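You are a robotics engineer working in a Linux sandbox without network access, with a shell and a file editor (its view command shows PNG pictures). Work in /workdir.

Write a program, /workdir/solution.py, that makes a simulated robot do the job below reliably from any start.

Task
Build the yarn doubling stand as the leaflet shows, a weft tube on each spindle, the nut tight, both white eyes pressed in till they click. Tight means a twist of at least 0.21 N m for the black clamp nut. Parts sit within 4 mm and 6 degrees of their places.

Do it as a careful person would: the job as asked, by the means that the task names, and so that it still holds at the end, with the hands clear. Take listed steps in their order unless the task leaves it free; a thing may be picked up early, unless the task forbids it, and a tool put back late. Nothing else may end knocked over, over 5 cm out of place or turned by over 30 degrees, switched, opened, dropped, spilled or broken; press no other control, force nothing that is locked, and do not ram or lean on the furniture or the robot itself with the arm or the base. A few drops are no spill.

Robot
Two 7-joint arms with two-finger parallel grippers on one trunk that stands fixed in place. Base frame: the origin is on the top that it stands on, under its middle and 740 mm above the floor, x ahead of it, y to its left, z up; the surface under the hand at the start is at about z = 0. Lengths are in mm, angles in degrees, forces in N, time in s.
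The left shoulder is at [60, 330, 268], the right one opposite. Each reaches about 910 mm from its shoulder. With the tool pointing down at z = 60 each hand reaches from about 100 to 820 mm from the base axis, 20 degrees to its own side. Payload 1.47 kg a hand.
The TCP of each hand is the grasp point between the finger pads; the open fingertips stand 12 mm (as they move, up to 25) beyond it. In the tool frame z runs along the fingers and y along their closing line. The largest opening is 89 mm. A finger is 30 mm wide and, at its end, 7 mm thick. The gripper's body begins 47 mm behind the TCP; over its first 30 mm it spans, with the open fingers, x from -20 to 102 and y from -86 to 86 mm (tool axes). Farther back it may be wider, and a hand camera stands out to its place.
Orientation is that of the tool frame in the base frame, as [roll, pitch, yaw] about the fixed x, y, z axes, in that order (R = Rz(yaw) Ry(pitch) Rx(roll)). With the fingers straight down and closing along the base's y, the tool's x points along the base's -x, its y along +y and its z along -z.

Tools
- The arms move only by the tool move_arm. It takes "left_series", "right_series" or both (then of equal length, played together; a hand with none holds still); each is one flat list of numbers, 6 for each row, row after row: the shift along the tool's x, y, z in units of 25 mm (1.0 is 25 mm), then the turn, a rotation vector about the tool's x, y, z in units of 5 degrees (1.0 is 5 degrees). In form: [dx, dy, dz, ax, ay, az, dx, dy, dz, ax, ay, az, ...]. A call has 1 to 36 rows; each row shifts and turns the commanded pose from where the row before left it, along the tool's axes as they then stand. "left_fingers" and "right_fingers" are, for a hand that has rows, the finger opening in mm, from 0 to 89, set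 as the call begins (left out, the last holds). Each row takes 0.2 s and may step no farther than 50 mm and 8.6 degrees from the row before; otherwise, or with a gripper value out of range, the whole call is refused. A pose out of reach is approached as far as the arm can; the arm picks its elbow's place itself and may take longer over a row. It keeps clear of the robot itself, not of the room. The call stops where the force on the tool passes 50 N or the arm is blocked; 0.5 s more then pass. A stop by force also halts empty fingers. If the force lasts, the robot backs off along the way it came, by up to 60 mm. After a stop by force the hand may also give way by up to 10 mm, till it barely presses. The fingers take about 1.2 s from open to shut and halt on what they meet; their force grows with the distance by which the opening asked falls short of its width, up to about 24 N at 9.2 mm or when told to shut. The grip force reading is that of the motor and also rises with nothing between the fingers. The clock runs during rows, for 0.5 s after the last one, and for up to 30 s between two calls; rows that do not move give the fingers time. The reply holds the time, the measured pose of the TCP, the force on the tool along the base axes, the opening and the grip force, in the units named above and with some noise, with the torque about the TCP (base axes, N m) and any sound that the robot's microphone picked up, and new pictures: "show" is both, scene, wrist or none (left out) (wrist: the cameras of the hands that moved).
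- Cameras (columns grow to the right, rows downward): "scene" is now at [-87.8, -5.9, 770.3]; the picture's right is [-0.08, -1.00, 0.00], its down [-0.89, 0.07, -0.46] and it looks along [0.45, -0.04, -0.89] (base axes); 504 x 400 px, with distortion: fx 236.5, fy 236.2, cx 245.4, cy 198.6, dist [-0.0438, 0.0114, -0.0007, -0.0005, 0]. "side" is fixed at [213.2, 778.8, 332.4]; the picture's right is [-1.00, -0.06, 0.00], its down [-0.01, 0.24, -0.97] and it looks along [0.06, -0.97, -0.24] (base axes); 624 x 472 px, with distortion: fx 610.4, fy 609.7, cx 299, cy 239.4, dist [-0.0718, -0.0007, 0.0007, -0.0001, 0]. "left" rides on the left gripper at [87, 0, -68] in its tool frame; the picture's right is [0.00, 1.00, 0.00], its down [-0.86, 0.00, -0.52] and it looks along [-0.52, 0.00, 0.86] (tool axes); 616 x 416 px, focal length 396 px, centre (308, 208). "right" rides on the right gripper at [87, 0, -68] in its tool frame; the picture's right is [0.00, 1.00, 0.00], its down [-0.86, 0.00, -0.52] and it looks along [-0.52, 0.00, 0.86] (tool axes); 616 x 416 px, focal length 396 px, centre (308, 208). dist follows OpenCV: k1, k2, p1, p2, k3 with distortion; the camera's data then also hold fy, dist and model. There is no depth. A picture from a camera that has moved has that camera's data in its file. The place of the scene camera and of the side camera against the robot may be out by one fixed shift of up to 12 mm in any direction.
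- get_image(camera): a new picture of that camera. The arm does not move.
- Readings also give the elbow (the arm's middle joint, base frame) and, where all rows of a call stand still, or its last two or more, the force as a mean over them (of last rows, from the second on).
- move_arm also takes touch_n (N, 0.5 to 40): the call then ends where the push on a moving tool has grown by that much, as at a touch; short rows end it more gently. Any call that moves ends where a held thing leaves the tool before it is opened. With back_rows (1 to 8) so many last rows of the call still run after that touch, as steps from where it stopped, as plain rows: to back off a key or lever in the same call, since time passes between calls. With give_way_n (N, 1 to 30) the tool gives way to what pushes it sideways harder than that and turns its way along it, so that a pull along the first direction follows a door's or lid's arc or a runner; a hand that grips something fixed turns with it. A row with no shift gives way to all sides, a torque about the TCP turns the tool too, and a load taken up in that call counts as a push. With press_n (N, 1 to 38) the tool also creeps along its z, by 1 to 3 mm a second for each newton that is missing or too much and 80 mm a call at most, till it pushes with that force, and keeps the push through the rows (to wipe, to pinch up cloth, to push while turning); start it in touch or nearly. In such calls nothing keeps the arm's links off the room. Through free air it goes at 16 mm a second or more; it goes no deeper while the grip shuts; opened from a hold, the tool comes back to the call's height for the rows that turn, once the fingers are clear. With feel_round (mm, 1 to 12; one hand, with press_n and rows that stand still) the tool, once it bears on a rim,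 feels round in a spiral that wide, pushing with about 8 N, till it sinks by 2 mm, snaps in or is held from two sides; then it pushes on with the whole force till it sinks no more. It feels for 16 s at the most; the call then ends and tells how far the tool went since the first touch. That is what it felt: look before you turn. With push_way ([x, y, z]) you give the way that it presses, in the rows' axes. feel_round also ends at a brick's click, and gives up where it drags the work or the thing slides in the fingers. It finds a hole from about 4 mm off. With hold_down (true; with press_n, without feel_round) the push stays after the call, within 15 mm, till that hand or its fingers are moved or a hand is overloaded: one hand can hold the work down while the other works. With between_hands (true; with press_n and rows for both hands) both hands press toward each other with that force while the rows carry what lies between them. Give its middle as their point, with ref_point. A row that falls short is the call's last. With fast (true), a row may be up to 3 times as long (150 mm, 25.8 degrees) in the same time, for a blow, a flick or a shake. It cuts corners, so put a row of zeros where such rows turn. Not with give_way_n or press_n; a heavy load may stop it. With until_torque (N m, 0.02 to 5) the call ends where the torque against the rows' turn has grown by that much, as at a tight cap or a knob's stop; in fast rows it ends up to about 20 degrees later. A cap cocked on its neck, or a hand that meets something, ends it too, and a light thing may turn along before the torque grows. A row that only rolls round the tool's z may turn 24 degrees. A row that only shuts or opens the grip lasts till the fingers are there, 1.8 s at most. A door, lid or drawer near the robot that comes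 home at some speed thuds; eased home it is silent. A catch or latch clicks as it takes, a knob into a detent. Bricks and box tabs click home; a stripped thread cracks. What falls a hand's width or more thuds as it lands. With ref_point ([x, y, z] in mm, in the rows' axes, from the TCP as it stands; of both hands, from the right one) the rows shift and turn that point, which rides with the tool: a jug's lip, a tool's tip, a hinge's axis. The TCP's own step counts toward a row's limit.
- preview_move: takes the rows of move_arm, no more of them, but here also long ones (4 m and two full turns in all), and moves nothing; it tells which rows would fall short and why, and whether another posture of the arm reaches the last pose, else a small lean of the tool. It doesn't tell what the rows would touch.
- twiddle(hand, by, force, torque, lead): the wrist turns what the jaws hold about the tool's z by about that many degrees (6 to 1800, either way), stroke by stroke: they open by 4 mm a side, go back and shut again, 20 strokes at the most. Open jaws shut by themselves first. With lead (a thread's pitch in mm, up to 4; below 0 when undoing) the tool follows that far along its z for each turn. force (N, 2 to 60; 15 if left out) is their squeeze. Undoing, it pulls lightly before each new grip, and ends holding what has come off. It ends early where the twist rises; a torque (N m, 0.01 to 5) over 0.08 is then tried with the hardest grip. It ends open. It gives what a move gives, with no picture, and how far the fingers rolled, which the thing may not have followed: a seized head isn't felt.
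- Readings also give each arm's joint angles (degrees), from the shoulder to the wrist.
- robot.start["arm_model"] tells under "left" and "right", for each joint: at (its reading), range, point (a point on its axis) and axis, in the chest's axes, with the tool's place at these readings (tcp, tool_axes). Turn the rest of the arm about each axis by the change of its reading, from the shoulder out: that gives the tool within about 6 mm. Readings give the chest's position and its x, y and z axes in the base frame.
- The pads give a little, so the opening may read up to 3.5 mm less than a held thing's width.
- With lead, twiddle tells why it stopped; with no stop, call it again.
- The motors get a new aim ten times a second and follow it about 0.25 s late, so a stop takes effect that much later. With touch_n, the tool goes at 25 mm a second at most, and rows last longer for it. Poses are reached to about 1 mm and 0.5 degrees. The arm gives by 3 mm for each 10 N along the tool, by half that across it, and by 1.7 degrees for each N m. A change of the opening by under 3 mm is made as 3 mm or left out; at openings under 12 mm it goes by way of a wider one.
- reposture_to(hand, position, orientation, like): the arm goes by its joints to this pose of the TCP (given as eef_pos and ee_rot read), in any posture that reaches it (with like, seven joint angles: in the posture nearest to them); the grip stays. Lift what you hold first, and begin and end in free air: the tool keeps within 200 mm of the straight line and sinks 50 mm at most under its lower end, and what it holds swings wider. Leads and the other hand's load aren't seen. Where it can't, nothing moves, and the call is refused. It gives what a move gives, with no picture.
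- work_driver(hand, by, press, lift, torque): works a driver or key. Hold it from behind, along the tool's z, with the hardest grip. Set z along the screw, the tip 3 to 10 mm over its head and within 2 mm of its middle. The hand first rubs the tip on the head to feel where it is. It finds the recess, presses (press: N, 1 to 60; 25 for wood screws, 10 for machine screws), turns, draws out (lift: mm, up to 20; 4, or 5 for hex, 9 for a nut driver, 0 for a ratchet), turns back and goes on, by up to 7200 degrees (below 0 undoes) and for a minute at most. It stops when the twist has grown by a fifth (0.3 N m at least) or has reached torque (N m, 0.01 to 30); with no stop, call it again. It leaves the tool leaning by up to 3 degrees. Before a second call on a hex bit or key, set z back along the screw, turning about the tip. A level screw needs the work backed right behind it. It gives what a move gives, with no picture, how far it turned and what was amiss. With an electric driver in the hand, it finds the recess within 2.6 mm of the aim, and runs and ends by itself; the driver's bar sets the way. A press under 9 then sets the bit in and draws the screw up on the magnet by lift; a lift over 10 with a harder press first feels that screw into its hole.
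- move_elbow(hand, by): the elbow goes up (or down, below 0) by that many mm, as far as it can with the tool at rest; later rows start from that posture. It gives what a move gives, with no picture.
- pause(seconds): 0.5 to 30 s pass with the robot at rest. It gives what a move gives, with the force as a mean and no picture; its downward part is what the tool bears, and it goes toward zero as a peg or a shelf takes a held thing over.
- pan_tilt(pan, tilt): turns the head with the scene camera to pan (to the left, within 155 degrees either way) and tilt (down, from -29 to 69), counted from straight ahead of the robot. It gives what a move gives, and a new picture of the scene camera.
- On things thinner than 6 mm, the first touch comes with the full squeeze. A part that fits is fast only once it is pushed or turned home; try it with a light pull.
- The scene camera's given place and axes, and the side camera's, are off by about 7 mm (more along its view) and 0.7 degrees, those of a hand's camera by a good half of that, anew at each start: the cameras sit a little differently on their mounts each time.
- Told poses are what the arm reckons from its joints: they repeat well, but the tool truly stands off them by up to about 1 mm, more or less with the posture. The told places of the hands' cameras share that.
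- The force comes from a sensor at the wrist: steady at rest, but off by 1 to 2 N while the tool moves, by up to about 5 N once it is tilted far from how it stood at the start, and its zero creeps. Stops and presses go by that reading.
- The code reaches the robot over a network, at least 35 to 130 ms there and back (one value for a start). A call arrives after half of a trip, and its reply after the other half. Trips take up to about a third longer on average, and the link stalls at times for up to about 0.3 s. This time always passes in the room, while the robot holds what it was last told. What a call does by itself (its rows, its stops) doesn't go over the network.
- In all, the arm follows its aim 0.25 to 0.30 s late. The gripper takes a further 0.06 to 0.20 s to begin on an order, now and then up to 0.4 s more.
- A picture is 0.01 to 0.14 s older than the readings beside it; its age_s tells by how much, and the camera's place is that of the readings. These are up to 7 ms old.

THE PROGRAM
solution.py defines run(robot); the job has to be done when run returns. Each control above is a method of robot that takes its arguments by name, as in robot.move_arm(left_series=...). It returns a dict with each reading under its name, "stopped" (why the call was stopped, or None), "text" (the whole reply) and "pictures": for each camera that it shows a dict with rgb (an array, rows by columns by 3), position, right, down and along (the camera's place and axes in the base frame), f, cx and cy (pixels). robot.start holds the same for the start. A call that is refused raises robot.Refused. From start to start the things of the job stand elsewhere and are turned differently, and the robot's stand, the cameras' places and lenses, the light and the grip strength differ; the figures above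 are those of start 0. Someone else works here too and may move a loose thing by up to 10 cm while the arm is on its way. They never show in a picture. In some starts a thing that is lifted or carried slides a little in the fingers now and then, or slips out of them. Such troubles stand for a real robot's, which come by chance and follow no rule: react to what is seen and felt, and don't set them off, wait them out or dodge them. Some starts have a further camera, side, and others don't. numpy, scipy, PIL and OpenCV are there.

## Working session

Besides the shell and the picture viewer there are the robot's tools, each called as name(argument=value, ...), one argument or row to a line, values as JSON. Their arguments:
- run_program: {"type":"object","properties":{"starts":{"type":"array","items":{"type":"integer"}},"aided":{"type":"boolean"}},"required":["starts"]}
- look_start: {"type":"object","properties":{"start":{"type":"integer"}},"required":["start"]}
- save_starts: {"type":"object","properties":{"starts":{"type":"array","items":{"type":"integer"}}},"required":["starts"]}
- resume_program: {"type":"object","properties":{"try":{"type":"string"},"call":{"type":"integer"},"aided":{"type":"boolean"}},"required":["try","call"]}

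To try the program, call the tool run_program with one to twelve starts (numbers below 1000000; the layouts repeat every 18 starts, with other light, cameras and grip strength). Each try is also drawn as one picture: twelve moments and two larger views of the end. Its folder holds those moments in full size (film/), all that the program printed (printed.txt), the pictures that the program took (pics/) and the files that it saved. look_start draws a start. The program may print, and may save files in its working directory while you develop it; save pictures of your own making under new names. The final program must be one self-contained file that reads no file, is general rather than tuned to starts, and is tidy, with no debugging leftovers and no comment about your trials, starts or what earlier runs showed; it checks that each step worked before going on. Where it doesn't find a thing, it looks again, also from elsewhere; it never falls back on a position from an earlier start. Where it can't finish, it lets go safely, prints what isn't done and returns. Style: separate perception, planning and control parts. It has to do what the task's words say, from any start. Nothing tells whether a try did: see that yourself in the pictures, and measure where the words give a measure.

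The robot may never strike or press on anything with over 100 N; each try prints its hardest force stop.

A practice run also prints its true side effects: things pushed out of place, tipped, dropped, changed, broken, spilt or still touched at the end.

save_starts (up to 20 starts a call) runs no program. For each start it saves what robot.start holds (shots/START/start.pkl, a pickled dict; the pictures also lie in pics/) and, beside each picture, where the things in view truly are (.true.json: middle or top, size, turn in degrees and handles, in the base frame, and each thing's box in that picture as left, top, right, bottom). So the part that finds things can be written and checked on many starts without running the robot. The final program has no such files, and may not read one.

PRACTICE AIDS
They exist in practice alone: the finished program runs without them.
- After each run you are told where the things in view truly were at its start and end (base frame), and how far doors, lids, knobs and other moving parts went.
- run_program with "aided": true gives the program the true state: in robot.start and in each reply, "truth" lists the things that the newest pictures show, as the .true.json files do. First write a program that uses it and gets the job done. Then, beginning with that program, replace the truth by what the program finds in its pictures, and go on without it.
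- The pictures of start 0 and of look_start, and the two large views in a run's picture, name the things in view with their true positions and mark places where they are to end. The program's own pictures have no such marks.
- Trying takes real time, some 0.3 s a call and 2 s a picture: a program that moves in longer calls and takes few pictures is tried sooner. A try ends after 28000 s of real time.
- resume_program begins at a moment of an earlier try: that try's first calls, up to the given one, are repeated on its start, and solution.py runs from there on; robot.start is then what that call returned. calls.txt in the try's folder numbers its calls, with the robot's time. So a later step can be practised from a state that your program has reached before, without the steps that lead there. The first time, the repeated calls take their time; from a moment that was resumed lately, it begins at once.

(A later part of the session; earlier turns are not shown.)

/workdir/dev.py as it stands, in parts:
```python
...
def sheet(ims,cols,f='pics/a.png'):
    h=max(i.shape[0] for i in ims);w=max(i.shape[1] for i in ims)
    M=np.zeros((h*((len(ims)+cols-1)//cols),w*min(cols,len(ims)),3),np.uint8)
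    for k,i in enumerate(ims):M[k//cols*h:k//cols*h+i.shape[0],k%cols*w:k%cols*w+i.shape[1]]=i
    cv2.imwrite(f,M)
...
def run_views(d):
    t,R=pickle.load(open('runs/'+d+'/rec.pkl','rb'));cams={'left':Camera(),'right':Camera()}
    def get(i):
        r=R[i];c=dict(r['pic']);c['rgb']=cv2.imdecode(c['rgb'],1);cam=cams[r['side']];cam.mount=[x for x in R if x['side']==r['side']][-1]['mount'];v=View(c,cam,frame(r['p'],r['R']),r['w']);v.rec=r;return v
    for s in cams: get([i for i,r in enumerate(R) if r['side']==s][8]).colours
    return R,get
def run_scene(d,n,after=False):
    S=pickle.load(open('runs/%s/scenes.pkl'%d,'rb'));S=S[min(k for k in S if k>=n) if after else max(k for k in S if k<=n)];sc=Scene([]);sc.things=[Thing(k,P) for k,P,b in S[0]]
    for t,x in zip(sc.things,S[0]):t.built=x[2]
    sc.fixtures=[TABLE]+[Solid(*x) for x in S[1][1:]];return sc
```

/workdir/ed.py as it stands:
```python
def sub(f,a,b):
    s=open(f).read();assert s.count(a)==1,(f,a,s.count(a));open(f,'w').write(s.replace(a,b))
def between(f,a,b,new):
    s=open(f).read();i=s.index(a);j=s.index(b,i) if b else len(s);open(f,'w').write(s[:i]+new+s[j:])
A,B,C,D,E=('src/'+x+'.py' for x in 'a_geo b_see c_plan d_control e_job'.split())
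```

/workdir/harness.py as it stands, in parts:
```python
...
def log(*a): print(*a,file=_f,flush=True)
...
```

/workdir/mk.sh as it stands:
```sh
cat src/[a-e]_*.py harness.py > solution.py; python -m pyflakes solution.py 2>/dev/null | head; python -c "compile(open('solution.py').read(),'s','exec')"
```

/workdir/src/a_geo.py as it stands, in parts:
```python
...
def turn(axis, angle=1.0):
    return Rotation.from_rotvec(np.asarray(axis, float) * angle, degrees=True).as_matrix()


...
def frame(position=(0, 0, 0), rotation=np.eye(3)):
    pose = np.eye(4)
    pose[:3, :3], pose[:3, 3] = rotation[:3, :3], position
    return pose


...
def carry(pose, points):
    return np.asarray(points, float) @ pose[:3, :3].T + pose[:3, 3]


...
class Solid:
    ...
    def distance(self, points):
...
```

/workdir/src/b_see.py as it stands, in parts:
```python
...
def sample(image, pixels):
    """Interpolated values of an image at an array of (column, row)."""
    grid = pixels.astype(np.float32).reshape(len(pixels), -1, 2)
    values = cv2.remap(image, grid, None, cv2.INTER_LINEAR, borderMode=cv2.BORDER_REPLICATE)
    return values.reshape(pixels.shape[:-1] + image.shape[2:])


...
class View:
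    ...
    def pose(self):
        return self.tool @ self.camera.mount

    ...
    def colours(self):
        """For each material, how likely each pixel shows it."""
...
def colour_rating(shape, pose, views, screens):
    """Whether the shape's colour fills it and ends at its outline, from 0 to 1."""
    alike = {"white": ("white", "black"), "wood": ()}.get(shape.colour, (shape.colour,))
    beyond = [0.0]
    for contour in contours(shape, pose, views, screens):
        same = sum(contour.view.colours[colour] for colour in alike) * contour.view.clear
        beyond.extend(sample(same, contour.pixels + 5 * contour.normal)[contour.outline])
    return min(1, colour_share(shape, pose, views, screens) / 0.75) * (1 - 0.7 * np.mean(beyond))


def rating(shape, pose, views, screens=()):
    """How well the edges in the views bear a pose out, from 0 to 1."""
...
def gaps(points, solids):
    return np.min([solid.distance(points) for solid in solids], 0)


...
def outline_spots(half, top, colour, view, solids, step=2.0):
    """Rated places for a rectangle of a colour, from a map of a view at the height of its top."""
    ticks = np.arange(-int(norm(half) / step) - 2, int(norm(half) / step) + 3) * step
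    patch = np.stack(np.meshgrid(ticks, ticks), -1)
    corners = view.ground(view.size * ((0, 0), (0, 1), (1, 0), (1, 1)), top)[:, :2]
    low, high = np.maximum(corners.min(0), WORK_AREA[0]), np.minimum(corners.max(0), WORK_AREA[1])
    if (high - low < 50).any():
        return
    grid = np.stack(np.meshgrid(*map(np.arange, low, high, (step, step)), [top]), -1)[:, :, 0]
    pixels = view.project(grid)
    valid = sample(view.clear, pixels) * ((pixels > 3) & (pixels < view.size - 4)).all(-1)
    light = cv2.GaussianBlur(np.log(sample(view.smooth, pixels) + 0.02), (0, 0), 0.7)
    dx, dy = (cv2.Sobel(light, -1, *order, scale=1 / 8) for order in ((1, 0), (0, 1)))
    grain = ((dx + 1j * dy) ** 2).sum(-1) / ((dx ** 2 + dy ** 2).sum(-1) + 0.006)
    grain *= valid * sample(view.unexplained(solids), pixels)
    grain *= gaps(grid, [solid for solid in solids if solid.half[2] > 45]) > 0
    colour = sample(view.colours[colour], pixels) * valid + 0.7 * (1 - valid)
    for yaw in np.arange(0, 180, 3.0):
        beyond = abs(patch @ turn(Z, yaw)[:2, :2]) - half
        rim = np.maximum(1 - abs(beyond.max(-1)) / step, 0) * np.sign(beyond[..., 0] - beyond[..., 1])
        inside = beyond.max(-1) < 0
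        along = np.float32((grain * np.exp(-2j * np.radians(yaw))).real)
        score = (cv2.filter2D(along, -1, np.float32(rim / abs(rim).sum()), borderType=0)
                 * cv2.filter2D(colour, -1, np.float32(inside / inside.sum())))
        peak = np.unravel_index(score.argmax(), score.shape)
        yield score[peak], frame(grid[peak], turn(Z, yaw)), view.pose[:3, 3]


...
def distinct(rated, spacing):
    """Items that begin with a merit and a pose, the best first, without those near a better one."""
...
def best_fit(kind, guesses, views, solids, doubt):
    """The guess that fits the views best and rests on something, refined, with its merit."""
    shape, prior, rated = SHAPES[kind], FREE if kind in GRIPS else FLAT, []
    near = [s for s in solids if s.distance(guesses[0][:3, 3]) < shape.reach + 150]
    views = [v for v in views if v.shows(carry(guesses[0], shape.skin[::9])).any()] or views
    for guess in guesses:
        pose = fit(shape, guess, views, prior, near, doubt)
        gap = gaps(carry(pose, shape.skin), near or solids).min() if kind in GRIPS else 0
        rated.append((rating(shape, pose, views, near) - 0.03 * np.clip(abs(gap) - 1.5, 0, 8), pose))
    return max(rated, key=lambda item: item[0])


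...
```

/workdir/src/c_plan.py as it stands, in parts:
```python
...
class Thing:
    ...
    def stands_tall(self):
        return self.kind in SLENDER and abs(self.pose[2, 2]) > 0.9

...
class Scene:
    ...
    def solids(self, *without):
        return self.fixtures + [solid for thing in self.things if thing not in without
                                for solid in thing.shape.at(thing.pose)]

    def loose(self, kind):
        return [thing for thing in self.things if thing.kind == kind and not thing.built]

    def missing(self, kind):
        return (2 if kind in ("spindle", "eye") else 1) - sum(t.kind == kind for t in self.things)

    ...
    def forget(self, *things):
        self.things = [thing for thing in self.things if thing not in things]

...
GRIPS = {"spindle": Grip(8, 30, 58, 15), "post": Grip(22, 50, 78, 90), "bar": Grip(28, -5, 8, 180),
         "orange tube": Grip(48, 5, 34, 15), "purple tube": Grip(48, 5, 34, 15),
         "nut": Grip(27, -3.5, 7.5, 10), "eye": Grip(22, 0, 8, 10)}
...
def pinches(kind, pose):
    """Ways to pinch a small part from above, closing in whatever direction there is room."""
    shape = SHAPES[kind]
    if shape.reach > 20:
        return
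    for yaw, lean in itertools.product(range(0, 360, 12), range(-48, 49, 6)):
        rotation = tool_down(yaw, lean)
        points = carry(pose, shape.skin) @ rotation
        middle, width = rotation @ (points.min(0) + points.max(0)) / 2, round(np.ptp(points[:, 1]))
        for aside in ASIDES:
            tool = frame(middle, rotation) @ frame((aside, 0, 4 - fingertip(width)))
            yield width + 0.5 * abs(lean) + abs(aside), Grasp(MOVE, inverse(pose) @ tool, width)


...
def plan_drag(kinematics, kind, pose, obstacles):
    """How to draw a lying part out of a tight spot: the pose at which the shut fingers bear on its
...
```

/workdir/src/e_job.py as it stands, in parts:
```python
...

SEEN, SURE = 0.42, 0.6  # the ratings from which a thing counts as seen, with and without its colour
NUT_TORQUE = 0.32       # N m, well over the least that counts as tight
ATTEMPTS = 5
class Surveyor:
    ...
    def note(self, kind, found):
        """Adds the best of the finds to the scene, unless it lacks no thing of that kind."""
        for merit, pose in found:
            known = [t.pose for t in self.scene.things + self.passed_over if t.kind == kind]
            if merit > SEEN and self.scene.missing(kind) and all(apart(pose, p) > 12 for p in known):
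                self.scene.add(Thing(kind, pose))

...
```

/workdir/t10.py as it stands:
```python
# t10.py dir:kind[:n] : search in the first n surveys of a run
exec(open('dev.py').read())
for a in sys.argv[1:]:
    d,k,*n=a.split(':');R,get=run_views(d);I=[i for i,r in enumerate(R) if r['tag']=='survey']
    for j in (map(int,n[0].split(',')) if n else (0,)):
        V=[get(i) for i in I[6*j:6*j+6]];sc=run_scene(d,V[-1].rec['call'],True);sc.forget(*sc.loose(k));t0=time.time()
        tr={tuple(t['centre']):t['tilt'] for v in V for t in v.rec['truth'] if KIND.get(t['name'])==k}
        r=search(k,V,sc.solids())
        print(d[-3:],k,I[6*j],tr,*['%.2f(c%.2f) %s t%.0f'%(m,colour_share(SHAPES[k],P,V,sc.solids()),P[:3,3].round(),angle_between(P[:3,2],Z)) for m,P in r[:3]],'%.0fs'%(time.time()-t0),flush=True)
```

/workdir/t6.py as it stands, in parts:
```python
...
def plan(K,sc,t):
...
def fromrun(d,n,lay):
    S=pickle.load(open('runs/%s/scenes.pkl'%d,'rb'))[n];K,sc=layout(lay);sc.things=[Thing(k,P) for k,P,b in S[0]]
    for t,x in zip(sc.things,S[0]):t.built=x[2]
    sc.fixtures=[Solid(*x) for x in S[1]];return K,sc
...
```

```bash
cd /workdir; python - <<'E'
exec(open('dev.py').read())
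ims=[]
for d,i in (('019_start66',32),('019_start66',31),('019_start64',64)):
    R,get=run_views(d);v=get(i);C=v.colours
    m=np.dstack([C['steel'],C['table']*.5+C['steel'],(C['wood']+C['oak'])*.6+C['steel']])+np.dstack([C['purple'],0*C['purple'],C['purple']*.5])
    ims+=[cv2.resize(v.rgb[...,::-1],(480,324)),cv2.resize((m.clip(0,1)*255).astype('u1'),(480,324))]
    if i==31:
        l=np.log(cv2.GaussianBlur(v.rgb.astype(np.float32),(0,0),1)+10);t=np.dstack([l[...,0]-l[...,1],l[...,2]-l[...,1],l.mean(-1)])-v.camera.table
        p=t[215:290,160:240].reshape(-1,3);o=np.argsort(p[:,1]);print([p[o[int(len(o)*q):int(len(o)*(q+.1))]].mean(0) for q in (0,.3,.5,.7,.89)])
sheet([ims[i] for i in (0,2,4,1,3,5)],3)
d='019_start66';R,get=run_views(d);V=[get(i) for i in range(31,37)];sc=run_scene(d,V[-1].rec['call'],True);sc.forget(*[t for t in sc.loose('spindle') if not t.stands_tall()]);S=sc.solids()
sp=[s for v in V for s in outline_spots(np.array([60,4.]),8,'steel',v,S)]
print([(round(float(a),2),b[:2,3].round().tolist()) for a,b,c in distinct(sp,10)[:14]])
E
```

```text
[array([ 0.28, -0.03,  0.32], dtype=float32), array([0.25, 0.09, 0.13], dtype=float32), array([0.22, 0.13, 0.06], dtype=float32), array([ 0.16,  0.24, -0.14], dtype=float32), array([-0.03,  0.47, -0.35], dtype=float32)]
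[(0.52, [354.0, 544.0]), (0.44, [252.0, 513.0]), (0.42, [520.0, -176.0]), (0.41, [248.0, 493.0]), (0.41, [232.0, 510.0]), (0.4, [250.0, 526.0]), (0.38, [302.0, 471.0]), (0.37, [286.0, 464.0]), (0.36, [520.0, 25.0]), (0.34, [344.0, 548.0]), (0.31, [250.0, 483.0]), (0.31, [316.0, 491.0]), (0.28, [236.0, 527.0]), (0.26, [260.0, 486.0])]
```

View /workdir/pics/a.png

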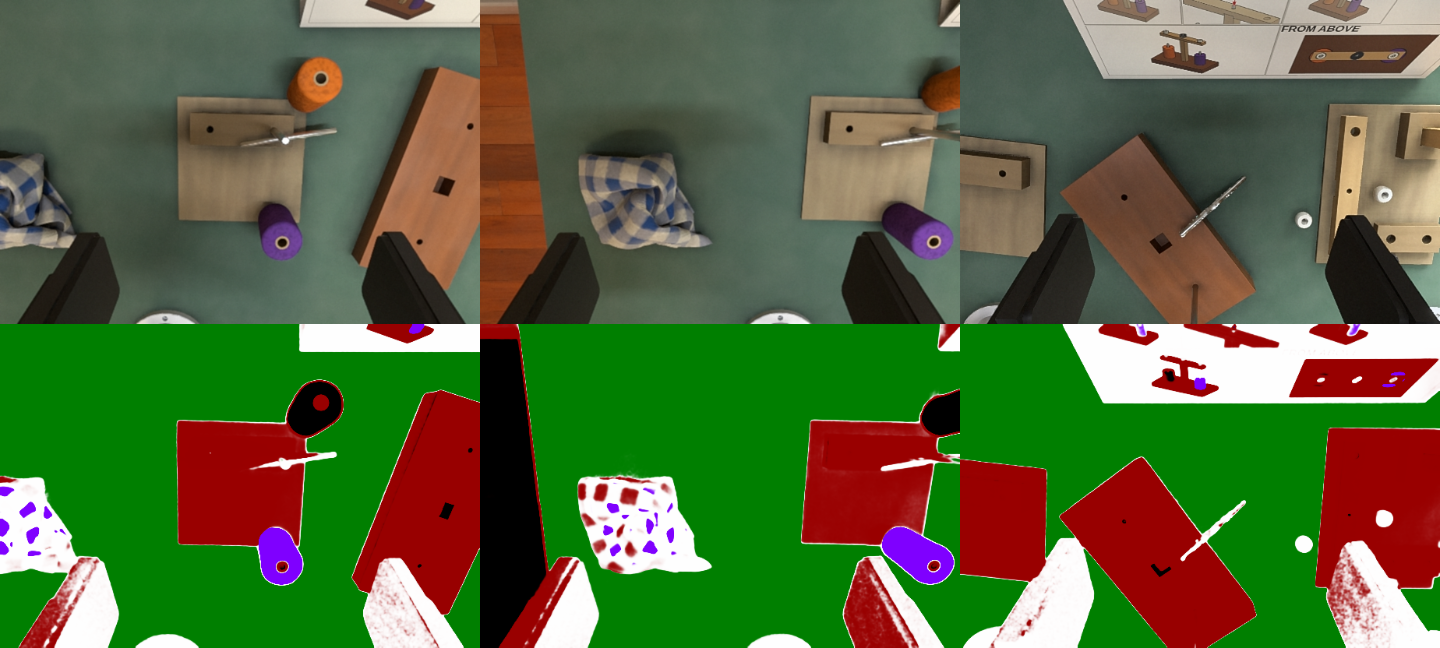

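```bash
cd /workdir; python - <<'E'
exec(open('ed.py').read())
sub(B,'''    colour = sample(view.colours[colour], pixels) * valid + 0.7 * (1 - valid)
''','''    fill = sample(view.colours[colour], pixels) * valid
    if colour == "steel":       # cloth and paper have its colour too, but in broad patches
        fill *= np.clip(2.5 - 4 * cv2.dilate(cv2.blur(fill, (15, 15)), np.ones((5, 5))), 0, 1)
    fill += 0.7 * (1 - valid)
''')
sub(B,'* cv2.filter2D(colour, -1,','* cv2.filter2D(fill, -1,')
sub(B,'''    alike = {"white": ("white", "black"), "wood": ()}.get(shape.colour, (shape.colour,))
''','''    alike = {"white": ("steel",), "steel": ("steel", "purple"), "wood": ()}.get(shape.colour, (shape.colour,))
    enough = 0.55 if shape.colour == "steel" else 0.75
''')
sub(B,'views, screens) / 0.75) * (1 - 0.7','views, screens) / enough) * (1 - 0.7')
sub(B,'''        gap = gaps(carry(pose, shape.skin), near or solids).min() if kind in GRIPS else 0
        rated.append((rating(shape, pose, views, near) - 0.03 * np.clip(abs(gap) - 1.5, 0, 8), pose))''','''        points = carry(pose, shape.skin)
        gap = max(gaps(points, floors).min(), -gaps(points, near).min()) if kind in GRIPS else 0
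        rated.append((rating(shape, pose, views, near) - 0.03 * np.clip(gap - 1.5, 0, 8), pose))''')
sub(B,'''< shape.reach + 150]
''','''< shape.reach + 150] or solids
    floors = [s for s in near if abs(s.pose[2, :3]).max() > 0.95] or near
''')
sub(E,'''SEEN, SURE = 0.42, 0.6  # the ratings from which a thing counts as seen, with and without its colour
''','''# The ratings from which a thing is worth a closer look, counts as seen, and does so in any colour.
GLIMPSED, SEEN, SURE = 0.35, 0.42, 0.6
''')
sub(E,'if merit > SEEN and self.scene.missing(kind)','if merit > GLIMPSED and self.scene.missing(kind)')
E
sh mk.sh; python t10.py 019_start66:spindle 019_start62:spindle 019_start64:spindle:0,1 > o1.txt & python t10.py 019_start67:spindle 016_start69:spindle 016_start62:spindle 015_start61:spindle; wait; cat o1.txt; python - <<'E'
exec(open('t6.py').read().split("if __name__")[0])
K,sc=fromrun('019_start64',714,10);t=sc.loose('nut')[0];L=sc.fixtures[-1];print(L.pose[:3,3],L.half,L.distance(t.pose[:3,3]),t.pose[:3,2]);L.half[1]-=5;print(plan(K,sc,t),plan_drag(K[1],'nut',t.pose,sc.solids(t)))
K,sc=fromrun('019_start66',98,12);t=sc.loose('spindle')[1];t.pose=frame((385,158,32),turn(Z,-81)@turn(Y,90));print(plan(K,sc,t))
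E
```

```text
t67 spindle 92 {(434.0, -46.0, 72.0): 0, (276.0, -69.0, 72.0): 0} 0.42(c0.76) [361. 541.   7.] t87 0.27(c0.85) [ 517. -230.   18.] t82 0.21(c0.86) [ 517. -170.   23.] t88 8s
t69 spindle 41 {(393.0, 38.0, 72.0): 0, (253.0, 194.0, 4.0): 90} 0.64(c0.82) [255. 194.   4.] t92 0.21(c0.90) [305. 554.   1.] t93 0.21(c0.90) [511. -72.  26.] t89 8s
t62 spindle 31 {(375.0, 349.0, 68.0): 0, (302.0, -24.0, 38.0): 90} 0.65(c0.58) [301. -23.  40.] t91 0.10(c0.98) [515. -47.  19.] t91 -0.00(c0.00) [ 269. -106.  -10.] t89 7s
t61 spindle 31 {(378.0, 277.0, 68.0): 0, (351.0, -70.0, 38.0): 90} 0.79(c0.69) [350. -70.  38.] t91 0.25(c0.93) [ 514. -202.   18.] t84 0.07(c0.93) [ 512. -148.   24.] t94 8s
t66 spindle 31 {(385.0, 158.0, 32.0): 90, (393.0, 175.0, 68.0): 0} 0.50(c0.52) [384. 161.  31.] t85 0.48(c0.96) [ 522. -168.   17.] t95 -0.00(c0.00) [ 521. -151.    7.] t97 7s
t62 spindle 31 {(375.0, 349.0, 68.0): 0, (308.0, -37.0, 38.0): 90} 0.68(c0.63) [307. -36.  39.] t90 0.00(c0.01) [308. -66.  40.] t82 7s
t64 spindle 31 {(197.0, 226.0, 8.0): 94, (331.0, 287.0, 68.0): 0} 0.72(c0.83) [197. 227.   7.] t86 0.34(c0.90) [253. 581.   6.] t90 0.26(c0.45) [206. 551.   4.] t86 7s
t64 spindle 62 {(291.0, 7.0, 27.0): 114, (173.0, 31.0, 72.0): 0} 0.40(c0.80) [290.   7.  27.] t65 0.25(c0.92) [ 462. -208.   19.] t83 8s
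[611.7  -57.27  98.22] [105.   226.14 165.  ] 2.8550544456626596 [ 0.87 -0.49 -0.  ]
pinch12/85 None
any18/80
```

```bash
cd /workdir && ls && wc -l src/*.py && cat mk.sh && cat harness.py
```

```text
dev.py
drop.py
ed.py
exp1.py
exp2.py
exp3.py
harness.py
hs.py
kin0.py
lg.sh
lib0.py
mk.sh
mont.py
mounts.pkl
o0.txt
o1.txt
o2.txt
pics
rect.py
res0.pkl
res1.pkl
rs.py
runs
shots
solution.py
src
src_012
src_015
st.sh
start0
sv.py
t1.py
t10.py
t11.py
t2.py
t3.py
t4.py
t5.py
t6.py
t7.py
t8.py
t9.py
tab.py
  318 src/a_geo.py
  526 src/b_see.py
  500 src/c_plan.py
  248 src/d_control.py
  475 src/e_job.py
 2067 total
cat src/[a-e]_*.py harness.py > solution.py; python -m pyflakes solution.py 2>/dev/null | head; python -c "compile(open('solution.py').read(),'s','exec')"


# ---------------- development harness ----------------
import pickle, time, sys, traceback
np.set_printoptions(suppress=True,precision=2,linewidth=200)
_f=open('log.txt','w');REC=[];TAG=['']
def log(*a): print(*a,file=_f,flush=True)
KIND={'dark oak block':'block','steel spindle':'spindle','orange weft tube':'orange tube','purple weft tube':'purple tube','square post':'post','guide bar':'bar','black clamp nut':'nut','white thread eye':'eye','fittings board':'fittings board','weft board':'weft board'}
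def tposes(truth):
    o=[]
    for t in truth or []:
        if t['name'] in KIND:
            k=KIND[t['name']];c=np.array(t['centre'],float)
            if 'board' in k:c[2]=0
            elif t['tilt'] in (0,180): c[2]=np.mean(t['foot_top_z'])
            o.append((k,frame(c,turn(Z,t['yaw'])@turn(X,180 if t['tilt']>170 else 0)),t['tilt']))
    return o
class Spy:
    def __init__(s,r): s.r=r;s.start=r.start;s.Refused=r.Refused;s.n=0;s.truth=r.start.get('truth');s.keys=set(r.start);globals()['SPY']=s
    def __getattr__(s,name):
        def f(**k):
            try:o=getattr(s.r,name)(**k)
            except s.Refused as e: log('   #REFUSED',name,e);raise
            s.n+=1;s.truth=o.get('truth',s.truth)
            sd=k.get('hand') or ('left' if 'left_series' in k else 'right')
            a={x:(len(v)//6 if 'series' in x else v) for x,v in k.items() if x not in('like','orientation','position','hand','show')}
            ex={x:v for x,v in o.items() if x not in s.keys and 'allow' not in x and 'mean force' not in x and x!='truth' and not x.startswith('stopped')}
            a=' '.join(f"{x.split('_',1)[-1] if x.startswith(sd) else x}={np.round(v,2) if not isinstance(v,str) else v}" for x,v in a.items())
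            if sd+'_eef_pos' in o: log('   #%d'%s.n,o['time_s'],sd[0],name if name!='move_arm' else '',a,o[sd+'_eef_pos'],'F',o[sd+'_ft_force'],'w',o[sd+'_width'],(o['stopped'] or '').split('; the commanded')[0],ex or '','|T',o[sd+'_ft_torque'],o[sd+'_ee_rot'],np.round(o[sd+'_joint angles']).astype(int))
            else: log('   #%d'%s.n,name,o['text'][:200])
            return o
        return f
_look=Hand.look
def _spy_look(self,*a,**k):
    v=_look(self,*a,**k);c=dict(self.reply['pictures'][self.side]);c['rgb']=cv2.imencode('.png',c['rgb'])[1]
    v.index=len(REC);log('   view',v.index,self.side,TAG[0])
    REC.append(dict(pic=c,tag=TAG[0],side=self.side,p=v.tool[:3,3],R=v.tool[:3,:3],w=self.opening,truth=SPY.truth,mount=self.camera.mount,call=SPY.n))
    return v
Hand.look=_spy_look
def tlog(*kinds): log('TRUTH',' '.join(f"{t['name'].split()[-1]} {t['centre']} y{t['yaw']} t{t['tilt']} {t['foot_top_z']}".replace('.0','') for t in SPY.truth or [] if KIND.get(t['name']) in kinds))
_run=run
def run(robot):
    try:_run(Spy(robot))
    except Exception: log(traceback.format_exc());print("CRASH",traceback.format_exc()[-300:])
    finally: pickle.dump((robot.start.get('truth'),REC),open('rec.pkl','wb'))
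import functools
def _near(kind,P):
    c=[t for t in SPY.truth or [] if KIND.get(t['name'])==kind]
    if not c: return ''
    t=min(c,key=lambda t:norm(np.array(t['centre'])-P[:3,3]));return f"err {(P[:3,3]-t['centre']).round(1)} tilt {t['tilt']}"
def _d(kind,P): return f"{kind} {P[:3,3].round(1)} tilt {angle_between(P[:3,2],Z):.1f} {_near(kind,P)}"
_LAST=[0];SCENES={}
def _keep(f):
    def g(*a,**k): r=f(*a,**k);_LAST[0]=r if np.isscalar(r) else r[0];return r
    return g
rating=_keep(rating);best_fit=_keep(best_fit);fit_widely=_keep(fit_widely)
def _trace(cls,name,after=None):
    f=getattr(cls,name)
    def g(self,*a,**k):
        old=TAG[0];TAG[0]=name if name!='check_hold' else 'hold '+a[0].load.kind
        if name in('choose_grasp','put_down','let_go','survey'): SCENES[SPY.n]=([(t.kind,t.pose,t.built) for t in self.scene.things],[(x.pose,x.half,x.round) for x in self.scene.fixtures]);pickle.dump(SCENES,open('scenes.pkl','wb'))
        if not after: log('>',name,'#%d'%SPY.n,*[getattr(x,'kind',x) for x in a if isinstance(x,(str,int,Place))])
        try: r=f(self,*a,**k)
        except Setback as e:
            if not hasattr(e,'seen'): e.seen=1;log('!! SETBACK #%d'%SPY.n,name,e)
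            raise
        finally: TAG[0]=old
        if after: log('=',name,'#%d v%d'%(SPY.n,len(REC)-1),after(self,r,*a))
        return r
    setattr(cls,name,g)
def _hold(s,v,h,*a):
    REC[-1]['hold']=h.hold
    return f"{h.hold[:3,3].round(1)} {np.degrees(h.hold[:2,2]).round(1)} r{rating(h.load.shape,h.load_pose,[v],s.scene.solids()):.2f} w{h.opening} {_near(h.load.kind,h.load_pose)}"
for _n in 'survey sight_block'.split(): _trace(Surveyor,_n)
for _n in 'choose_grasp drag hand_over put_down'.split(): _trace(Handler,_n)
for _n in 'install tighten click_in let_go'.split(): _trace(Assembly,_n)
_trace(Surveyor,'calibrate',lambda s,r,h,*a:f"{difference(h.camera.mount,CAMERA_MOUNT)} {_d('block',s.scene.block.pose)} r{_LAST[0]:.2f}")
_trace(Surveyor,'find_block',lambda s,r,h,*a:f"{_d('block',s.scene.block.pose)} yaw {bearing(s.scene.block.pose[:3,0]):.1f}")
_trace(Surveyor,'take_stock',lambda s,r,*a:str([k for k in SHAPES if s.scene.missing(k)])+' '.join(f"{t.kind[:4]}{t.pose[:3,3].round().astype(int)}" for t in s.scene.things if not t.built))
_trace(Surveyor,'inspect',lambda s,r,p,*a:f"{r} r{_LAST[0]:.2f} {_d(p.kind,p.pose)}")
_trace(Handler,'close_in',lambda s,r,h,p,g,*a:f"r{_LAST[0]:.2f} {'FPM'[g.purpose]} lean {angle_between(g.tool[:3,2],-Z):.0f} open {g.opening-g.width:.0f} {_d(p.kind,p.pose)}")
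_trace(Surveyor,'check_hold',_hold)
_trace(Assembly,'line_up',lambda s,r,h,p,*a:f"r{_LAST[0]:.2f} {_d(p.base.kind,p.base.pose)}")
for _n in('enter','push_home'):_trace(Assembly,_n,lambda s,r,h,p,*a:f"{r} {(h.load_pose[:3,3]-p.pose[:3,3]).round(1)} F{h.force}")
_trace(Surveyor,'sits',lambda s,r,h,p,*a:f"{r} r{_LAST[0]:.2f} {difference(p.part.pose,p.pose).round(1)} {_d(p.kind,p.part.pose)}")
```

```bash
cd /workdir && cat src/e_job.py
```

```text
# ======================================================================================
# The job
# ======================================================================================

# The ratings from which a thing is worth a closer look, counts as seen, and does so in any colour.
GLIMPSED, SEEN, SURE = 0.35, 0.42, 0.6
NUT_TORQUE = 0.32       # N m, well over the least that counts as tight
ATTEMPTS = 5


class Surveyor:
    """Keeps the scene up to date: looks for things and measures them."""

    def __init__(self, arms):
        self.arms, self.scene = arms, arms.scene
        self.overview = []      # the last views of the whole table
        self.passed_over = []   # finds that a closer look did not bear out, or that no hand can take

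    def find_block(self, hand, views):
        """Finds the block, in the views or else from above, and moves the stand there."""
        block, stand = self.scene.block, self.scene.stand()
        riders = [s for part in stand for s in part.shape.at(inverse(block.pose) @ part.pose)]
        for attempt in range(4):
            if attempt:
                views = self.arms.sweep(hand, attempt)
            found = search("block", views, self.scene.solids(block, *stand), riders)
            if found and found[0][0] > 0.3:
                self.scene.move_stand(found[0][1], doubt=2.5)
                return
        raise Setback("the block was not found")

    def sight_block(self, hand):
        self.find_block(hand, self.arms.views_of(hand, self.scene.block.neck(), (), 430, 0))

    def calibrate(self, hand):
        """Rolls the tool over the block at two heights to learn how its camera sits."""
        for _ in range(4):
            self.find_block(hand, [self.arms.view_from(hand, hand.lookout(20))])
            middle = self.scene.block.pose[:3, 3]
            stations = [self.arms.rolled_views(hand, middle + 290 * Z, (0, -115, 115)),
                        self.arms.rolled_views(hand, middle + 155 * Z, (115, -115, 0))]
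            pose, worst = calibrate(hand.camera, self.scene.block.pose, stations)
            if worst > 0.6:
                self.scene.move_stand(level(pose))
                return
            hand.camera.mount = CAMERA_MOUNT
        raise Setback(f"the {hand.side} camera could not be calibrated")

    def note(self, kind, found):
        """Adds the best of the finds to the scene, unless it lacks no thing of that kind."""
        for merit, pose in found:
            known = [t.pose for t in self.scene.things + self.passed_over if t.kind == kind]
            if merit > GLIMPSED and self.scene.missing(kind) and all(apart(pose, p) > 12 for p in known):
                self.scene.add(Thing(kind, pose))

    def take_stock(self, views, standing=()):
        """Adds to the scene what it lacks and the views show: first in the holders and where
        things were left standing, then all over."""
        scene, self.overview = self.scene, views
        for kind in ("orange tube", "purple tube", "fittings board", "weft board"):
            if scene.missing(kind):
                self.note(kind, search(kind, views, scene.solids()))
        for kind in HOLDERS:
            poses = [spot.pose for spot in (*scene.vacancies(kind), *standing) if spot.kind == kind]
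            self.note(kind, search_at(kind, poses, views, scene.solids()))
        for kind in ("bar", "nut", "eye", *SLENDER):
            if scene.missing(kind):
                self.note(kind, search(kind, views, scene.solids()))

    def prepare(self):
        """Raises the hands, calibrates their cameras and finds everything on the table."""
        arms, views = self.arms, []
        for hand in arms.hands:
            hand.shift(80 * Z, fingers=89)
        for hand in arms.hands:
            arms.reposture(hand, hand.lookout())
        for hand in arms.hands:
            self.calibrate(hand)
            views += arms.sweep(hand)
            arms.park(hand)
        self.scene.fixtures += find_leaflet(views)
        self.take_stock(views)

    def survey(self, attempt):
        """Forgets where the loose things were, and looks for them all anew."""
        views = [view for hand in self.arms.hands for view in self.arms.sweep(hand, attempt)]
        loose = [thing for thing in self.scene.things if not thing.built]
        self.scene.forget(*loose)
        self.find_block(self.arms.hands[-1], views)
        self.take_stock(views, [thing for thing in loose if thing.stands_tall()])

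    def inspect(self, part, offset):
        """Measures a loose part from near by; tells whether it is there."""
        hand, solids = self.arms.next_to(part.pose), self.scene.solids(part)
        nearest = 240 if part.kind in SLENDER and not part.stands_tall() else 170
        views = self.arms.views_of(hand, part.neck(), solids, nearest, offset)
        if part.stands_tall():
            merit, pose = fit_widely(part.shape, part.pose, views, trust(3, 1), solids, 2)
        else:
            vacant = [place.pose for place in self.scene.vacancies(part.kind, part)]
            merit, pose = measure(part.kind, part.pose, vacant, views, solids)
        if merit > SEEN:
            part.pose = pose
        return merit > SEEN

    def locate(self, place, attempt):
        """A loose part for a place, exactly measured."""
        for again in range(4):
            if again or self.scene.missing(place.kind):
                self.survey(attempt + again)
            for part in sorted(self.scene.loose(place.kind),
                               key=lambda thing: (thing is not place.part, -thing.pose[0, 3])):
                if self.inspect(part, 15 * ((attempt + again + 1) % 3 - 1)):
                    return part
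                if again:
                    self.pass_over(part)
        self.passed_over = []
        raise Setback(f"no loose {place.kind} was found")

    def pass_over(self, part):
        """Leaves a find out of the next surveys, till they find nothing better."""
        self.scene.forget(part)
        self.passed_over.append(part)

    def check_hold(self, hand):
        """Measures how the held part sits in the fingers; gives the view."""
        view = hand.look()
        pose = track(hand.load.shape, hand.load_pose, view, self.scene.solids())
        hand.hold = inverse(view.tool) @ pose
        return view

    def sits(self, hand, place, proud=0.0):
        """Looks at a place from near by; tells whether its part is in it, or that much above."""
        part = place.part
        for offset in (0, 30):
            if offset:
                self.sight_block(hand)
            screens, neck = self.scene.solids(part), Thing(part.kind, place.pose).neck()
            views = self.arms.views_of(hand, neck, screens, 170, offset)
            fits = [fit_widely(part.shape, shifted(place.pose, up * Z), views, trust(3, 2),
                               screens, 1.5) for up in (0, 5)]
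            merit, pose = max(fits, key=lambda item: item[0])
            if merit > (SEEN if looks_like(part.shape, pose, views, screens) else SURE):
                part.pose, error = pose, difference(pose, place.pose)
                self.scene.add(part)
                if norm(error[:2]) < 3.5 and error[2] < 2.5 + proud and norm(error[3:5]) < 5 + proud:
                    return True
        return False


class Handler:
    """Takes parts, passes them from hand to hand and puts them down."""

    def __init__(self, arms, surveyor):
        self.arms, self.scene, self.surveyor = arms, arms.scene, surveyor

    def handover_for(self, giver, kind, grasp):
        return plan_handover(giver.kinematics, self.arms.other(giver).kinematics, kind, grasp)

    def grasp_to_fit(self, hand, part):
        """A grasp that gets a part to its seat, at once or through the other hand, or None."""
        plan = partial(plan_grasp, hand.kinematics, part.pose, self.arms.obstacles(hand, part))
        return plan(top_grasps(part.kind, part.pose)) or plan(
            low_grasps(part.kind, part.pose), partial(self.handover_for, hand, part.kind))

    def grasp_to_move(self, hand, part):
        """A grasp that gets a part out of a tight spot, or None."""
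        plan = partial(plan_grasp, hand.kinematics, part.pose, self.arms.obstacles(hand, part))
        return plan(any_grasps(part.kind, part.pose)) or plan(pinches(part.kind, part.pose))

    def lies_handy(self, part):
        grasp = self.grasp_to_fit(self.arms.next_to(part.pose), part)
        return grasp and (grasp.purpose == PASS
                          or well_held(part.kind, inverse(grasp.tool), grasp.width))

    def close_in(self, hand, part, grasp, screens):
        """From a little way off, looks once more, moves the fingers round the part, shuts them."""
        view = hand.look()
        prior = trust((1, 1, 0.3), 0.5, view.tool)
        merit, pose = fit_widely(part.shape, part.pose, [view], prior, screens, 3, view.tool)
        if merit < 0.3:
            raise Setback(f"the {part.kind} was no longer in its place")
        part.pose, goal = pose, pose @ grasp.tool
        way = goal[:3, 2] * ((goal[:3, 3] - hand.aim[:3, 3]) @ goal[:3, 2])
        hand.move(shifted(goal, -way))
        if not hand.feel(way, 4):
            hand.settle(goal, within=0.6)
        elif apart(hand.pose, goal) < 3:
            hand.back_off(1)
        else:
            raise Setback(f"the fingers met something beside the {part.kind}")
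        hand.grip(part, grasp.width)

    def lift(self, hand, by):
        """Draws the held part clear, and lets go of it where it is caught."""
        if hand.shift(by, 4, touch_n=10):
            part = hand.release()
            self.scene.add(part)
            raise Setback(f"the {part.kind} caught on something")

    def choose_grasp(self, part):
        """The hand that is to take a part, and its grasp; that is None where there is no room."""
        near = self.arms.next_to(part.pose)
        for hand, plan in ((near, self.grasp_to_fit), (near, self.grasp_to_move),
                           (self.arms.other(near), self.grasp_to_move)):
            self.arms.park(self.arms.other(hand))
            grasp = plan(hand, part)
            if grasp:
                return hand, grasp
        return near, None

    def drag(self, hand, part):
        """Bears lightly on a lying part with shut fingers and draws it into the open."""
        plan = plan_drag(hand.kinematics, part.kind, part.pose, self.arms.obstacles(hand, part))
        if plan is None:
            self.surveyor.pass_over(part)
            raise Setback(f"there is no room to take hold of the {part.kind}")
        tool, shift = plan
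        hand.wait(fingers=0)
        self.arms.travel(hand, shifted(tool, 15 * Z))
        hand.feel(-20 * Z, 3)
        hand.shift(shift, 3, press_n=4)
        hand.back_off(50)
        part.pose = shifted(part.pose, shift)

    def pick(self, hand, part, grasp):
        hand.wait(fingers=grasp.opening)
        self.arms.travel(hand, stand_off(part, grasp, 18))
        self.close_in(hand, part, grasp, self.scene.solids(part))
        self.scene.forget(part)
        self.surveyor.check_hold(hand)
        self.lift(hand, 45 * (part.pose[:3, 2] if part.pose[2, 2] > 0.995 else Z))
        self.surveyor.check_hold(hand)

    def hand_over(self, giver):
        """Passes a part that is held by its lower end to the other hand, which takes its top."""
        arms, taker, part = self.arms, self.arms.other(giver), giver.load
        plan = self.handover_for(giver, part.kind, Grasp(PASS, inverse(giver.hold), giver.width))
        if plan is None:
            raise Setback(f"the {part.kind} cannot be handed over")
        meeting, grasp = plan
        arms.travel(giver, giver.lookout(220))
        arms.travel(giver, meeting)
        self.surveyor.check_hold(giver)
        part.pose = giver.load_pose
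        taker.wait(fingers=grasp.opening)
        arms.travel(taker, stand_off(part, grasp, 70))
        taker.move(stand_off(part, grasp, 12), 10)
        self.close_in(taker, part, grasp, [s.at(giver.pose) for s in finger_solids(giver.opening)])
        giver.release()
        giver.back_off(80)
        arms.park(giver)
        self.surveyor.check_hold(taker)
        arms.travel(taker, taker.lookout(220))
        return taker

    def resting_places(self, hand):
        """Poses on the bare table to which the hand can bring its load, one for each attitude."""
        part, obstacles, body = hand.load, self.arms.obstacles(hand), Body(hand.width + 13)
        for attitude in resting_attitudes(part.kind, hand.hold, part.pose):
            for pose in free_places(hand.kinematics, obstacles, part.shape, attitude):
                if bare(self.surveyor.overview, part.shape, pose):
                    spin = plan_placing(hand.kinematics, part.kind, hand.hold, body,
                                        shifted(pose, Z), 45, obstacles)
                    if spin is not None:
                        yield pose @ spin
                        break

    def put_down(self, hand):
        """Sets the held part down on the table, if possible so that it is easy to take again."""
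        kind, poses = hand.load.kind, list(self.resting_places(hand))
        if not poses:
            raise Setback(f"there is no room to put the {kind} down")
        pose = next((pose for pose in poses if self.lies_handy(Thing(kind, pose))), poses[0])
        self.arms.travel(hand, shifted(pose @ inverse(hand.hold), 45 * Z))
        hand.feel(-52 * Z, 3)
        self.scene.add(hand.release())
        hand.back_off(70)

    def fetch(self, place, attempt):
        """Gets a loose part for a place into a hand, held squarely by its top; gives that hand."""
        for _ in range(4):
            place.part = self.surveyor.locate(place, attempt)
            hand, grasp = self.choose_grasp(place.part)
            if grasp is None:
                self.drag(hand, place.part)
                continue
            self.pick(hand, place.part, grasp)
            if grasp.purpose == PASS:
                hand = self.hand_over(hand)
            if grasp.purpose != MOVE and well_held(place.kind, hand.hold, hand.width):
                return hand
            self.put_down(hand)
        raise Setback(f"the {place.kind} could not be taken squarely")


class Assembly:
    """The leaflet's steps."""

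    # Each part, at an end of the block (1 or -1) or in its middle (0).
    STEPS = (("spindle", -1), ("spindle", 1), ("purple tube", -1), ("orange tube", 1), ("post", 0),
             ("bar", 0), ("nut", 0), ("eye", 1), ("eye", -1))

    # Where to try a seat's mouth, in units of its play, along and across the line of sight.
    TRIES = np.array([(0, 0), (1, 0), (-1, 0), (0, 1), (0, -1), (0, 0), (2, 0), (-2, 0), (1.2, 1),
                      (-1.2, -1), (1.2, -1), (-1.2, 1), (3, 0), (-3, 0)])

    def __init__(self, robot):
        self.arms = Arms(robot)
        self.scene, self.surveyor = self.arms.scene, Surveyor(self.arms)
        self.handler, self.fitted = Handler(self.arms, self.surveyor), {}

    def line_up(self, hand, place):
        """Carries the held part over its seat and measures both, or else the block under them;
        gives the part's turn there."""
        base, above, aside = place.base, place.seat.depth + 30, 36 * (hand.load.shape.half[0] > 20)
        for again in range(2):
            if again:
                self.surveyor.sight_block(hand)
            spin = plan_placing(hand.kinematics, place.kind, hand.hold, Body(hand.width + 13),
                                place.pose, above, self.arms.obstacles(hand, base))
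            if spin is None:
                raise Setback(f"the seat of the {place.kind} is out of reach")
            tool = shifted(place.pose @ spin @ inverse(hand.hold), above * Z)
            self.arms.travel(hand, tool @ frame((0, aside, 0)))
            views = [self.surveyor.check_hold(hand)]
            screens = self.scene.solids(base) + hand.load.shape.at(hand.load_pose)
            prior = trust((5, 5, 0.5), (0.02, 0.02, 2))
            merit, pose = fit_widely(base.shape, base.pose, views, prior, screens, 3)
            if merit > 0.35:
                base.pose = pose
                break
        return spin

    def enter(self, hand, place, spin):
        """Feels for the mouth of the seat; tells whether the held part went in."""
        foot, seat = -hand.load.shape.half * Z, place.seat
        for offset in seat.play * self.TRIES:
            for _ in range(3):
                point = carry(hand.hold, foot)
                tool = shifted(place.pose @ spin @ inverse(hand.hold), (seat.depth + 4) * Z)
                hand.settle(shifted(tool, turn(Z, bearing(tool[:3, 0]))[:, :2] @ offset), point)
                self.surveyor.check_hold(hand)
                if norm(carry(hand.hold, foot) - point) < 0.6:
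                    break
            hand.shift(-(seat.mouth + 7) * Z, 0.7, touch_n=5)
            inside = seat.depth - place.height_of(hand.load_pose)
            if inside > seat.mouth:
                return True
            hand.shift(max(inside + 4, 2) * Z, 2)
        return False

    def push_home(self, hand, place):
        """Slides the held part down its seat; tells whether it met the bottom."""
        for force, twist in ((7, 2), (10, -4), (12, 2), (15, 0)):
            met = hand.feel((-place.height_of(hand.load_pose) - 7) * Z, force)
            self.surveyor.check_hold(hand)
            height = place.height_of(hand.load_pose)
            if height < -5 or (met and height < place.seat.slack):
                return met
            hand.move(nudged(hand.aim, np.r_[0.15 * hand.force[:2], 2, 0, 0, twist]))
        return False

    def insert(self, hand, place):
        """Brings the held part into its seat, as far as a light push takes it."""
        for again in range(2):
            if again:
                self.surveyor.sight_block(hand)
            hand.sounds = ""
            if self.enter(hand, place, self.line_up(hand, place)) and self.push_home(hand, place):
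                self.scene.add(hand.leave() if place.kind == "nut" else hand.release())
                place.fast = place.fast or (place.kind == "eye" and hand.heard_click())
                return
            self.handler.lift(hand, (place.seat.depth + 30 - place.height_of(hand.load_pose)) * Z)
        raise Setback(f"the {place.kind} did not go into its seat")

    def tighten(self, hand, place):
        """Runs the nut down till the torque is reached, and reached again with no further turn."""
        grip, axis = GRIPS["nut"], place.pose[:3, 3] * (1, 1, 0)
        tool = frame(carry(place.part.pose, grip.tool()[:3, 3]),
                     tool_down(hand.kinematics.heading(axis)))
        if apart(hand.pose, tool) > 3:
            hand.wait(fingers=grip.width + 14)
            self.arms.travel(hand, shifted(tool, 35 * Z))
            hand.feel(-35 * Z, 3)
        for _ in range(7):
            if hand.screw(NUT_TORQUE):
                hand.back_off(70)
                return
            if hand.pose[2, 3] < (place.pose @ grip.tool())[2, 3] - 4:
                break
            upright = frame(axis + hand.pose[2, 3] * Z, tool_down(bearing(hand.pose[:3, 0])))
            hand.settle(upright, within=0.6)
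        raise Setback("the nut did not come tight")

    def click_in(self, hand, eye):
        """Presses on the eye's head with shut fingers till it clicks."""
        over = carry(eye.pose, eye.shape.half * Z) + (fingertip(0) + 14) * Z
        hand.wait(fingers=0)
        self.arms.travel(hand, frame(over, tool_down(hand.kinematics.heading(over))))
        rest, hand.sounds = hand.force[2], ""
        hand.feel(-20 * Z, 3)
        for _ in range(25):
            if hand.heard_click() or hand.force[2] - rest > 30:
                break
            hand.shift(-1.5 * Z, 0.5)
        hand.shift(45 * Z, 3)
        if not hand.heard_click():
            raise Setback("the eye did not click")

    def install(self, place, attempt):
        """Fits a part and makes it fast, going on from where an earlier attempt left off."""
        hand, proud, sits = self.arms.next_to(place.pose), place.seat.proud, self.surveyor.sits
        if not (place.part and sits(hand, place, proud)):
            hand = self.handler.fetch(place, attempt)
            self.insert(hand, place)
            if place.kind != "nut":
                hand.back_off(70)
            if place.kind == "eye" and not place.fast and not sits(hand, place, proud):
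                raise Setback("the eye is not in its hole")
        if not place.fast and place.kind == "nut":
            self.tighten(hand, place)
        elif not place.fast:
            self.click_in(hand, place.part)
        place.fast = True
        if not sits(hand, place):
            raise Setback(f"the {place.kind} does not sit in its place")

    def let_go(self):
        """Frees both hands, putting their loads back in a holder or on the table; parks them."""
        for hand in sorted(self.arms.hands, key=lambda hand: bool(hand.load)):
            with suppress(Setback):
                if hand.load and hand.load.kind in SLENDER and hand.hold[2, 2] < -0.7:
                    for place in self.scene.vacancies(hand.load.kind)[:1]:
                        self.insert(hand, place)
            with suppress(Setback):
                if not hand.parked:
                    hand.back_off(45)
                if hand.load:
                    self.arms.park(hand)
                    self.handler.put_down(hand)
            with suppress(Setback):
                self.arms.park(hand)

    def step(self, kind, end):
        seat = SEATS[kind]
        base = self.fitted.get((seat.base, end)) or self.fitted.get((seat.base, 0), self.scene.block)
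        place = Place(kind, seat, base, (0 if seat.base == "spindle" else end * PITCH, 0))
        self.surveyor.passed_over = []
        for attempt in range(ATTEMPTS):
            try:
                self.install(place, attempt)
                self.fitted[kind, end], place.part.built = place.part, True
                return
            except Setback as setback:
                print(f"Setback: {setback}.")
                self.let_go()
        raise Setback(f"the {kind} could not be fitted")

    def build(self):
        try:
            self.surveyor.prepare()
            for step in self.STEPS:
                self.step(*step)
            print("The stand is built.")
        except Setback as setback:
            undone = [kind for kind, end in self.STEPS if (kind, end) not in self.fitted]
            print(f"Stopped, as {setback}. Not done: {', '.join(undone)}.")
        self.let_go()


def run(robot):
    Assembly(robot).build()
```

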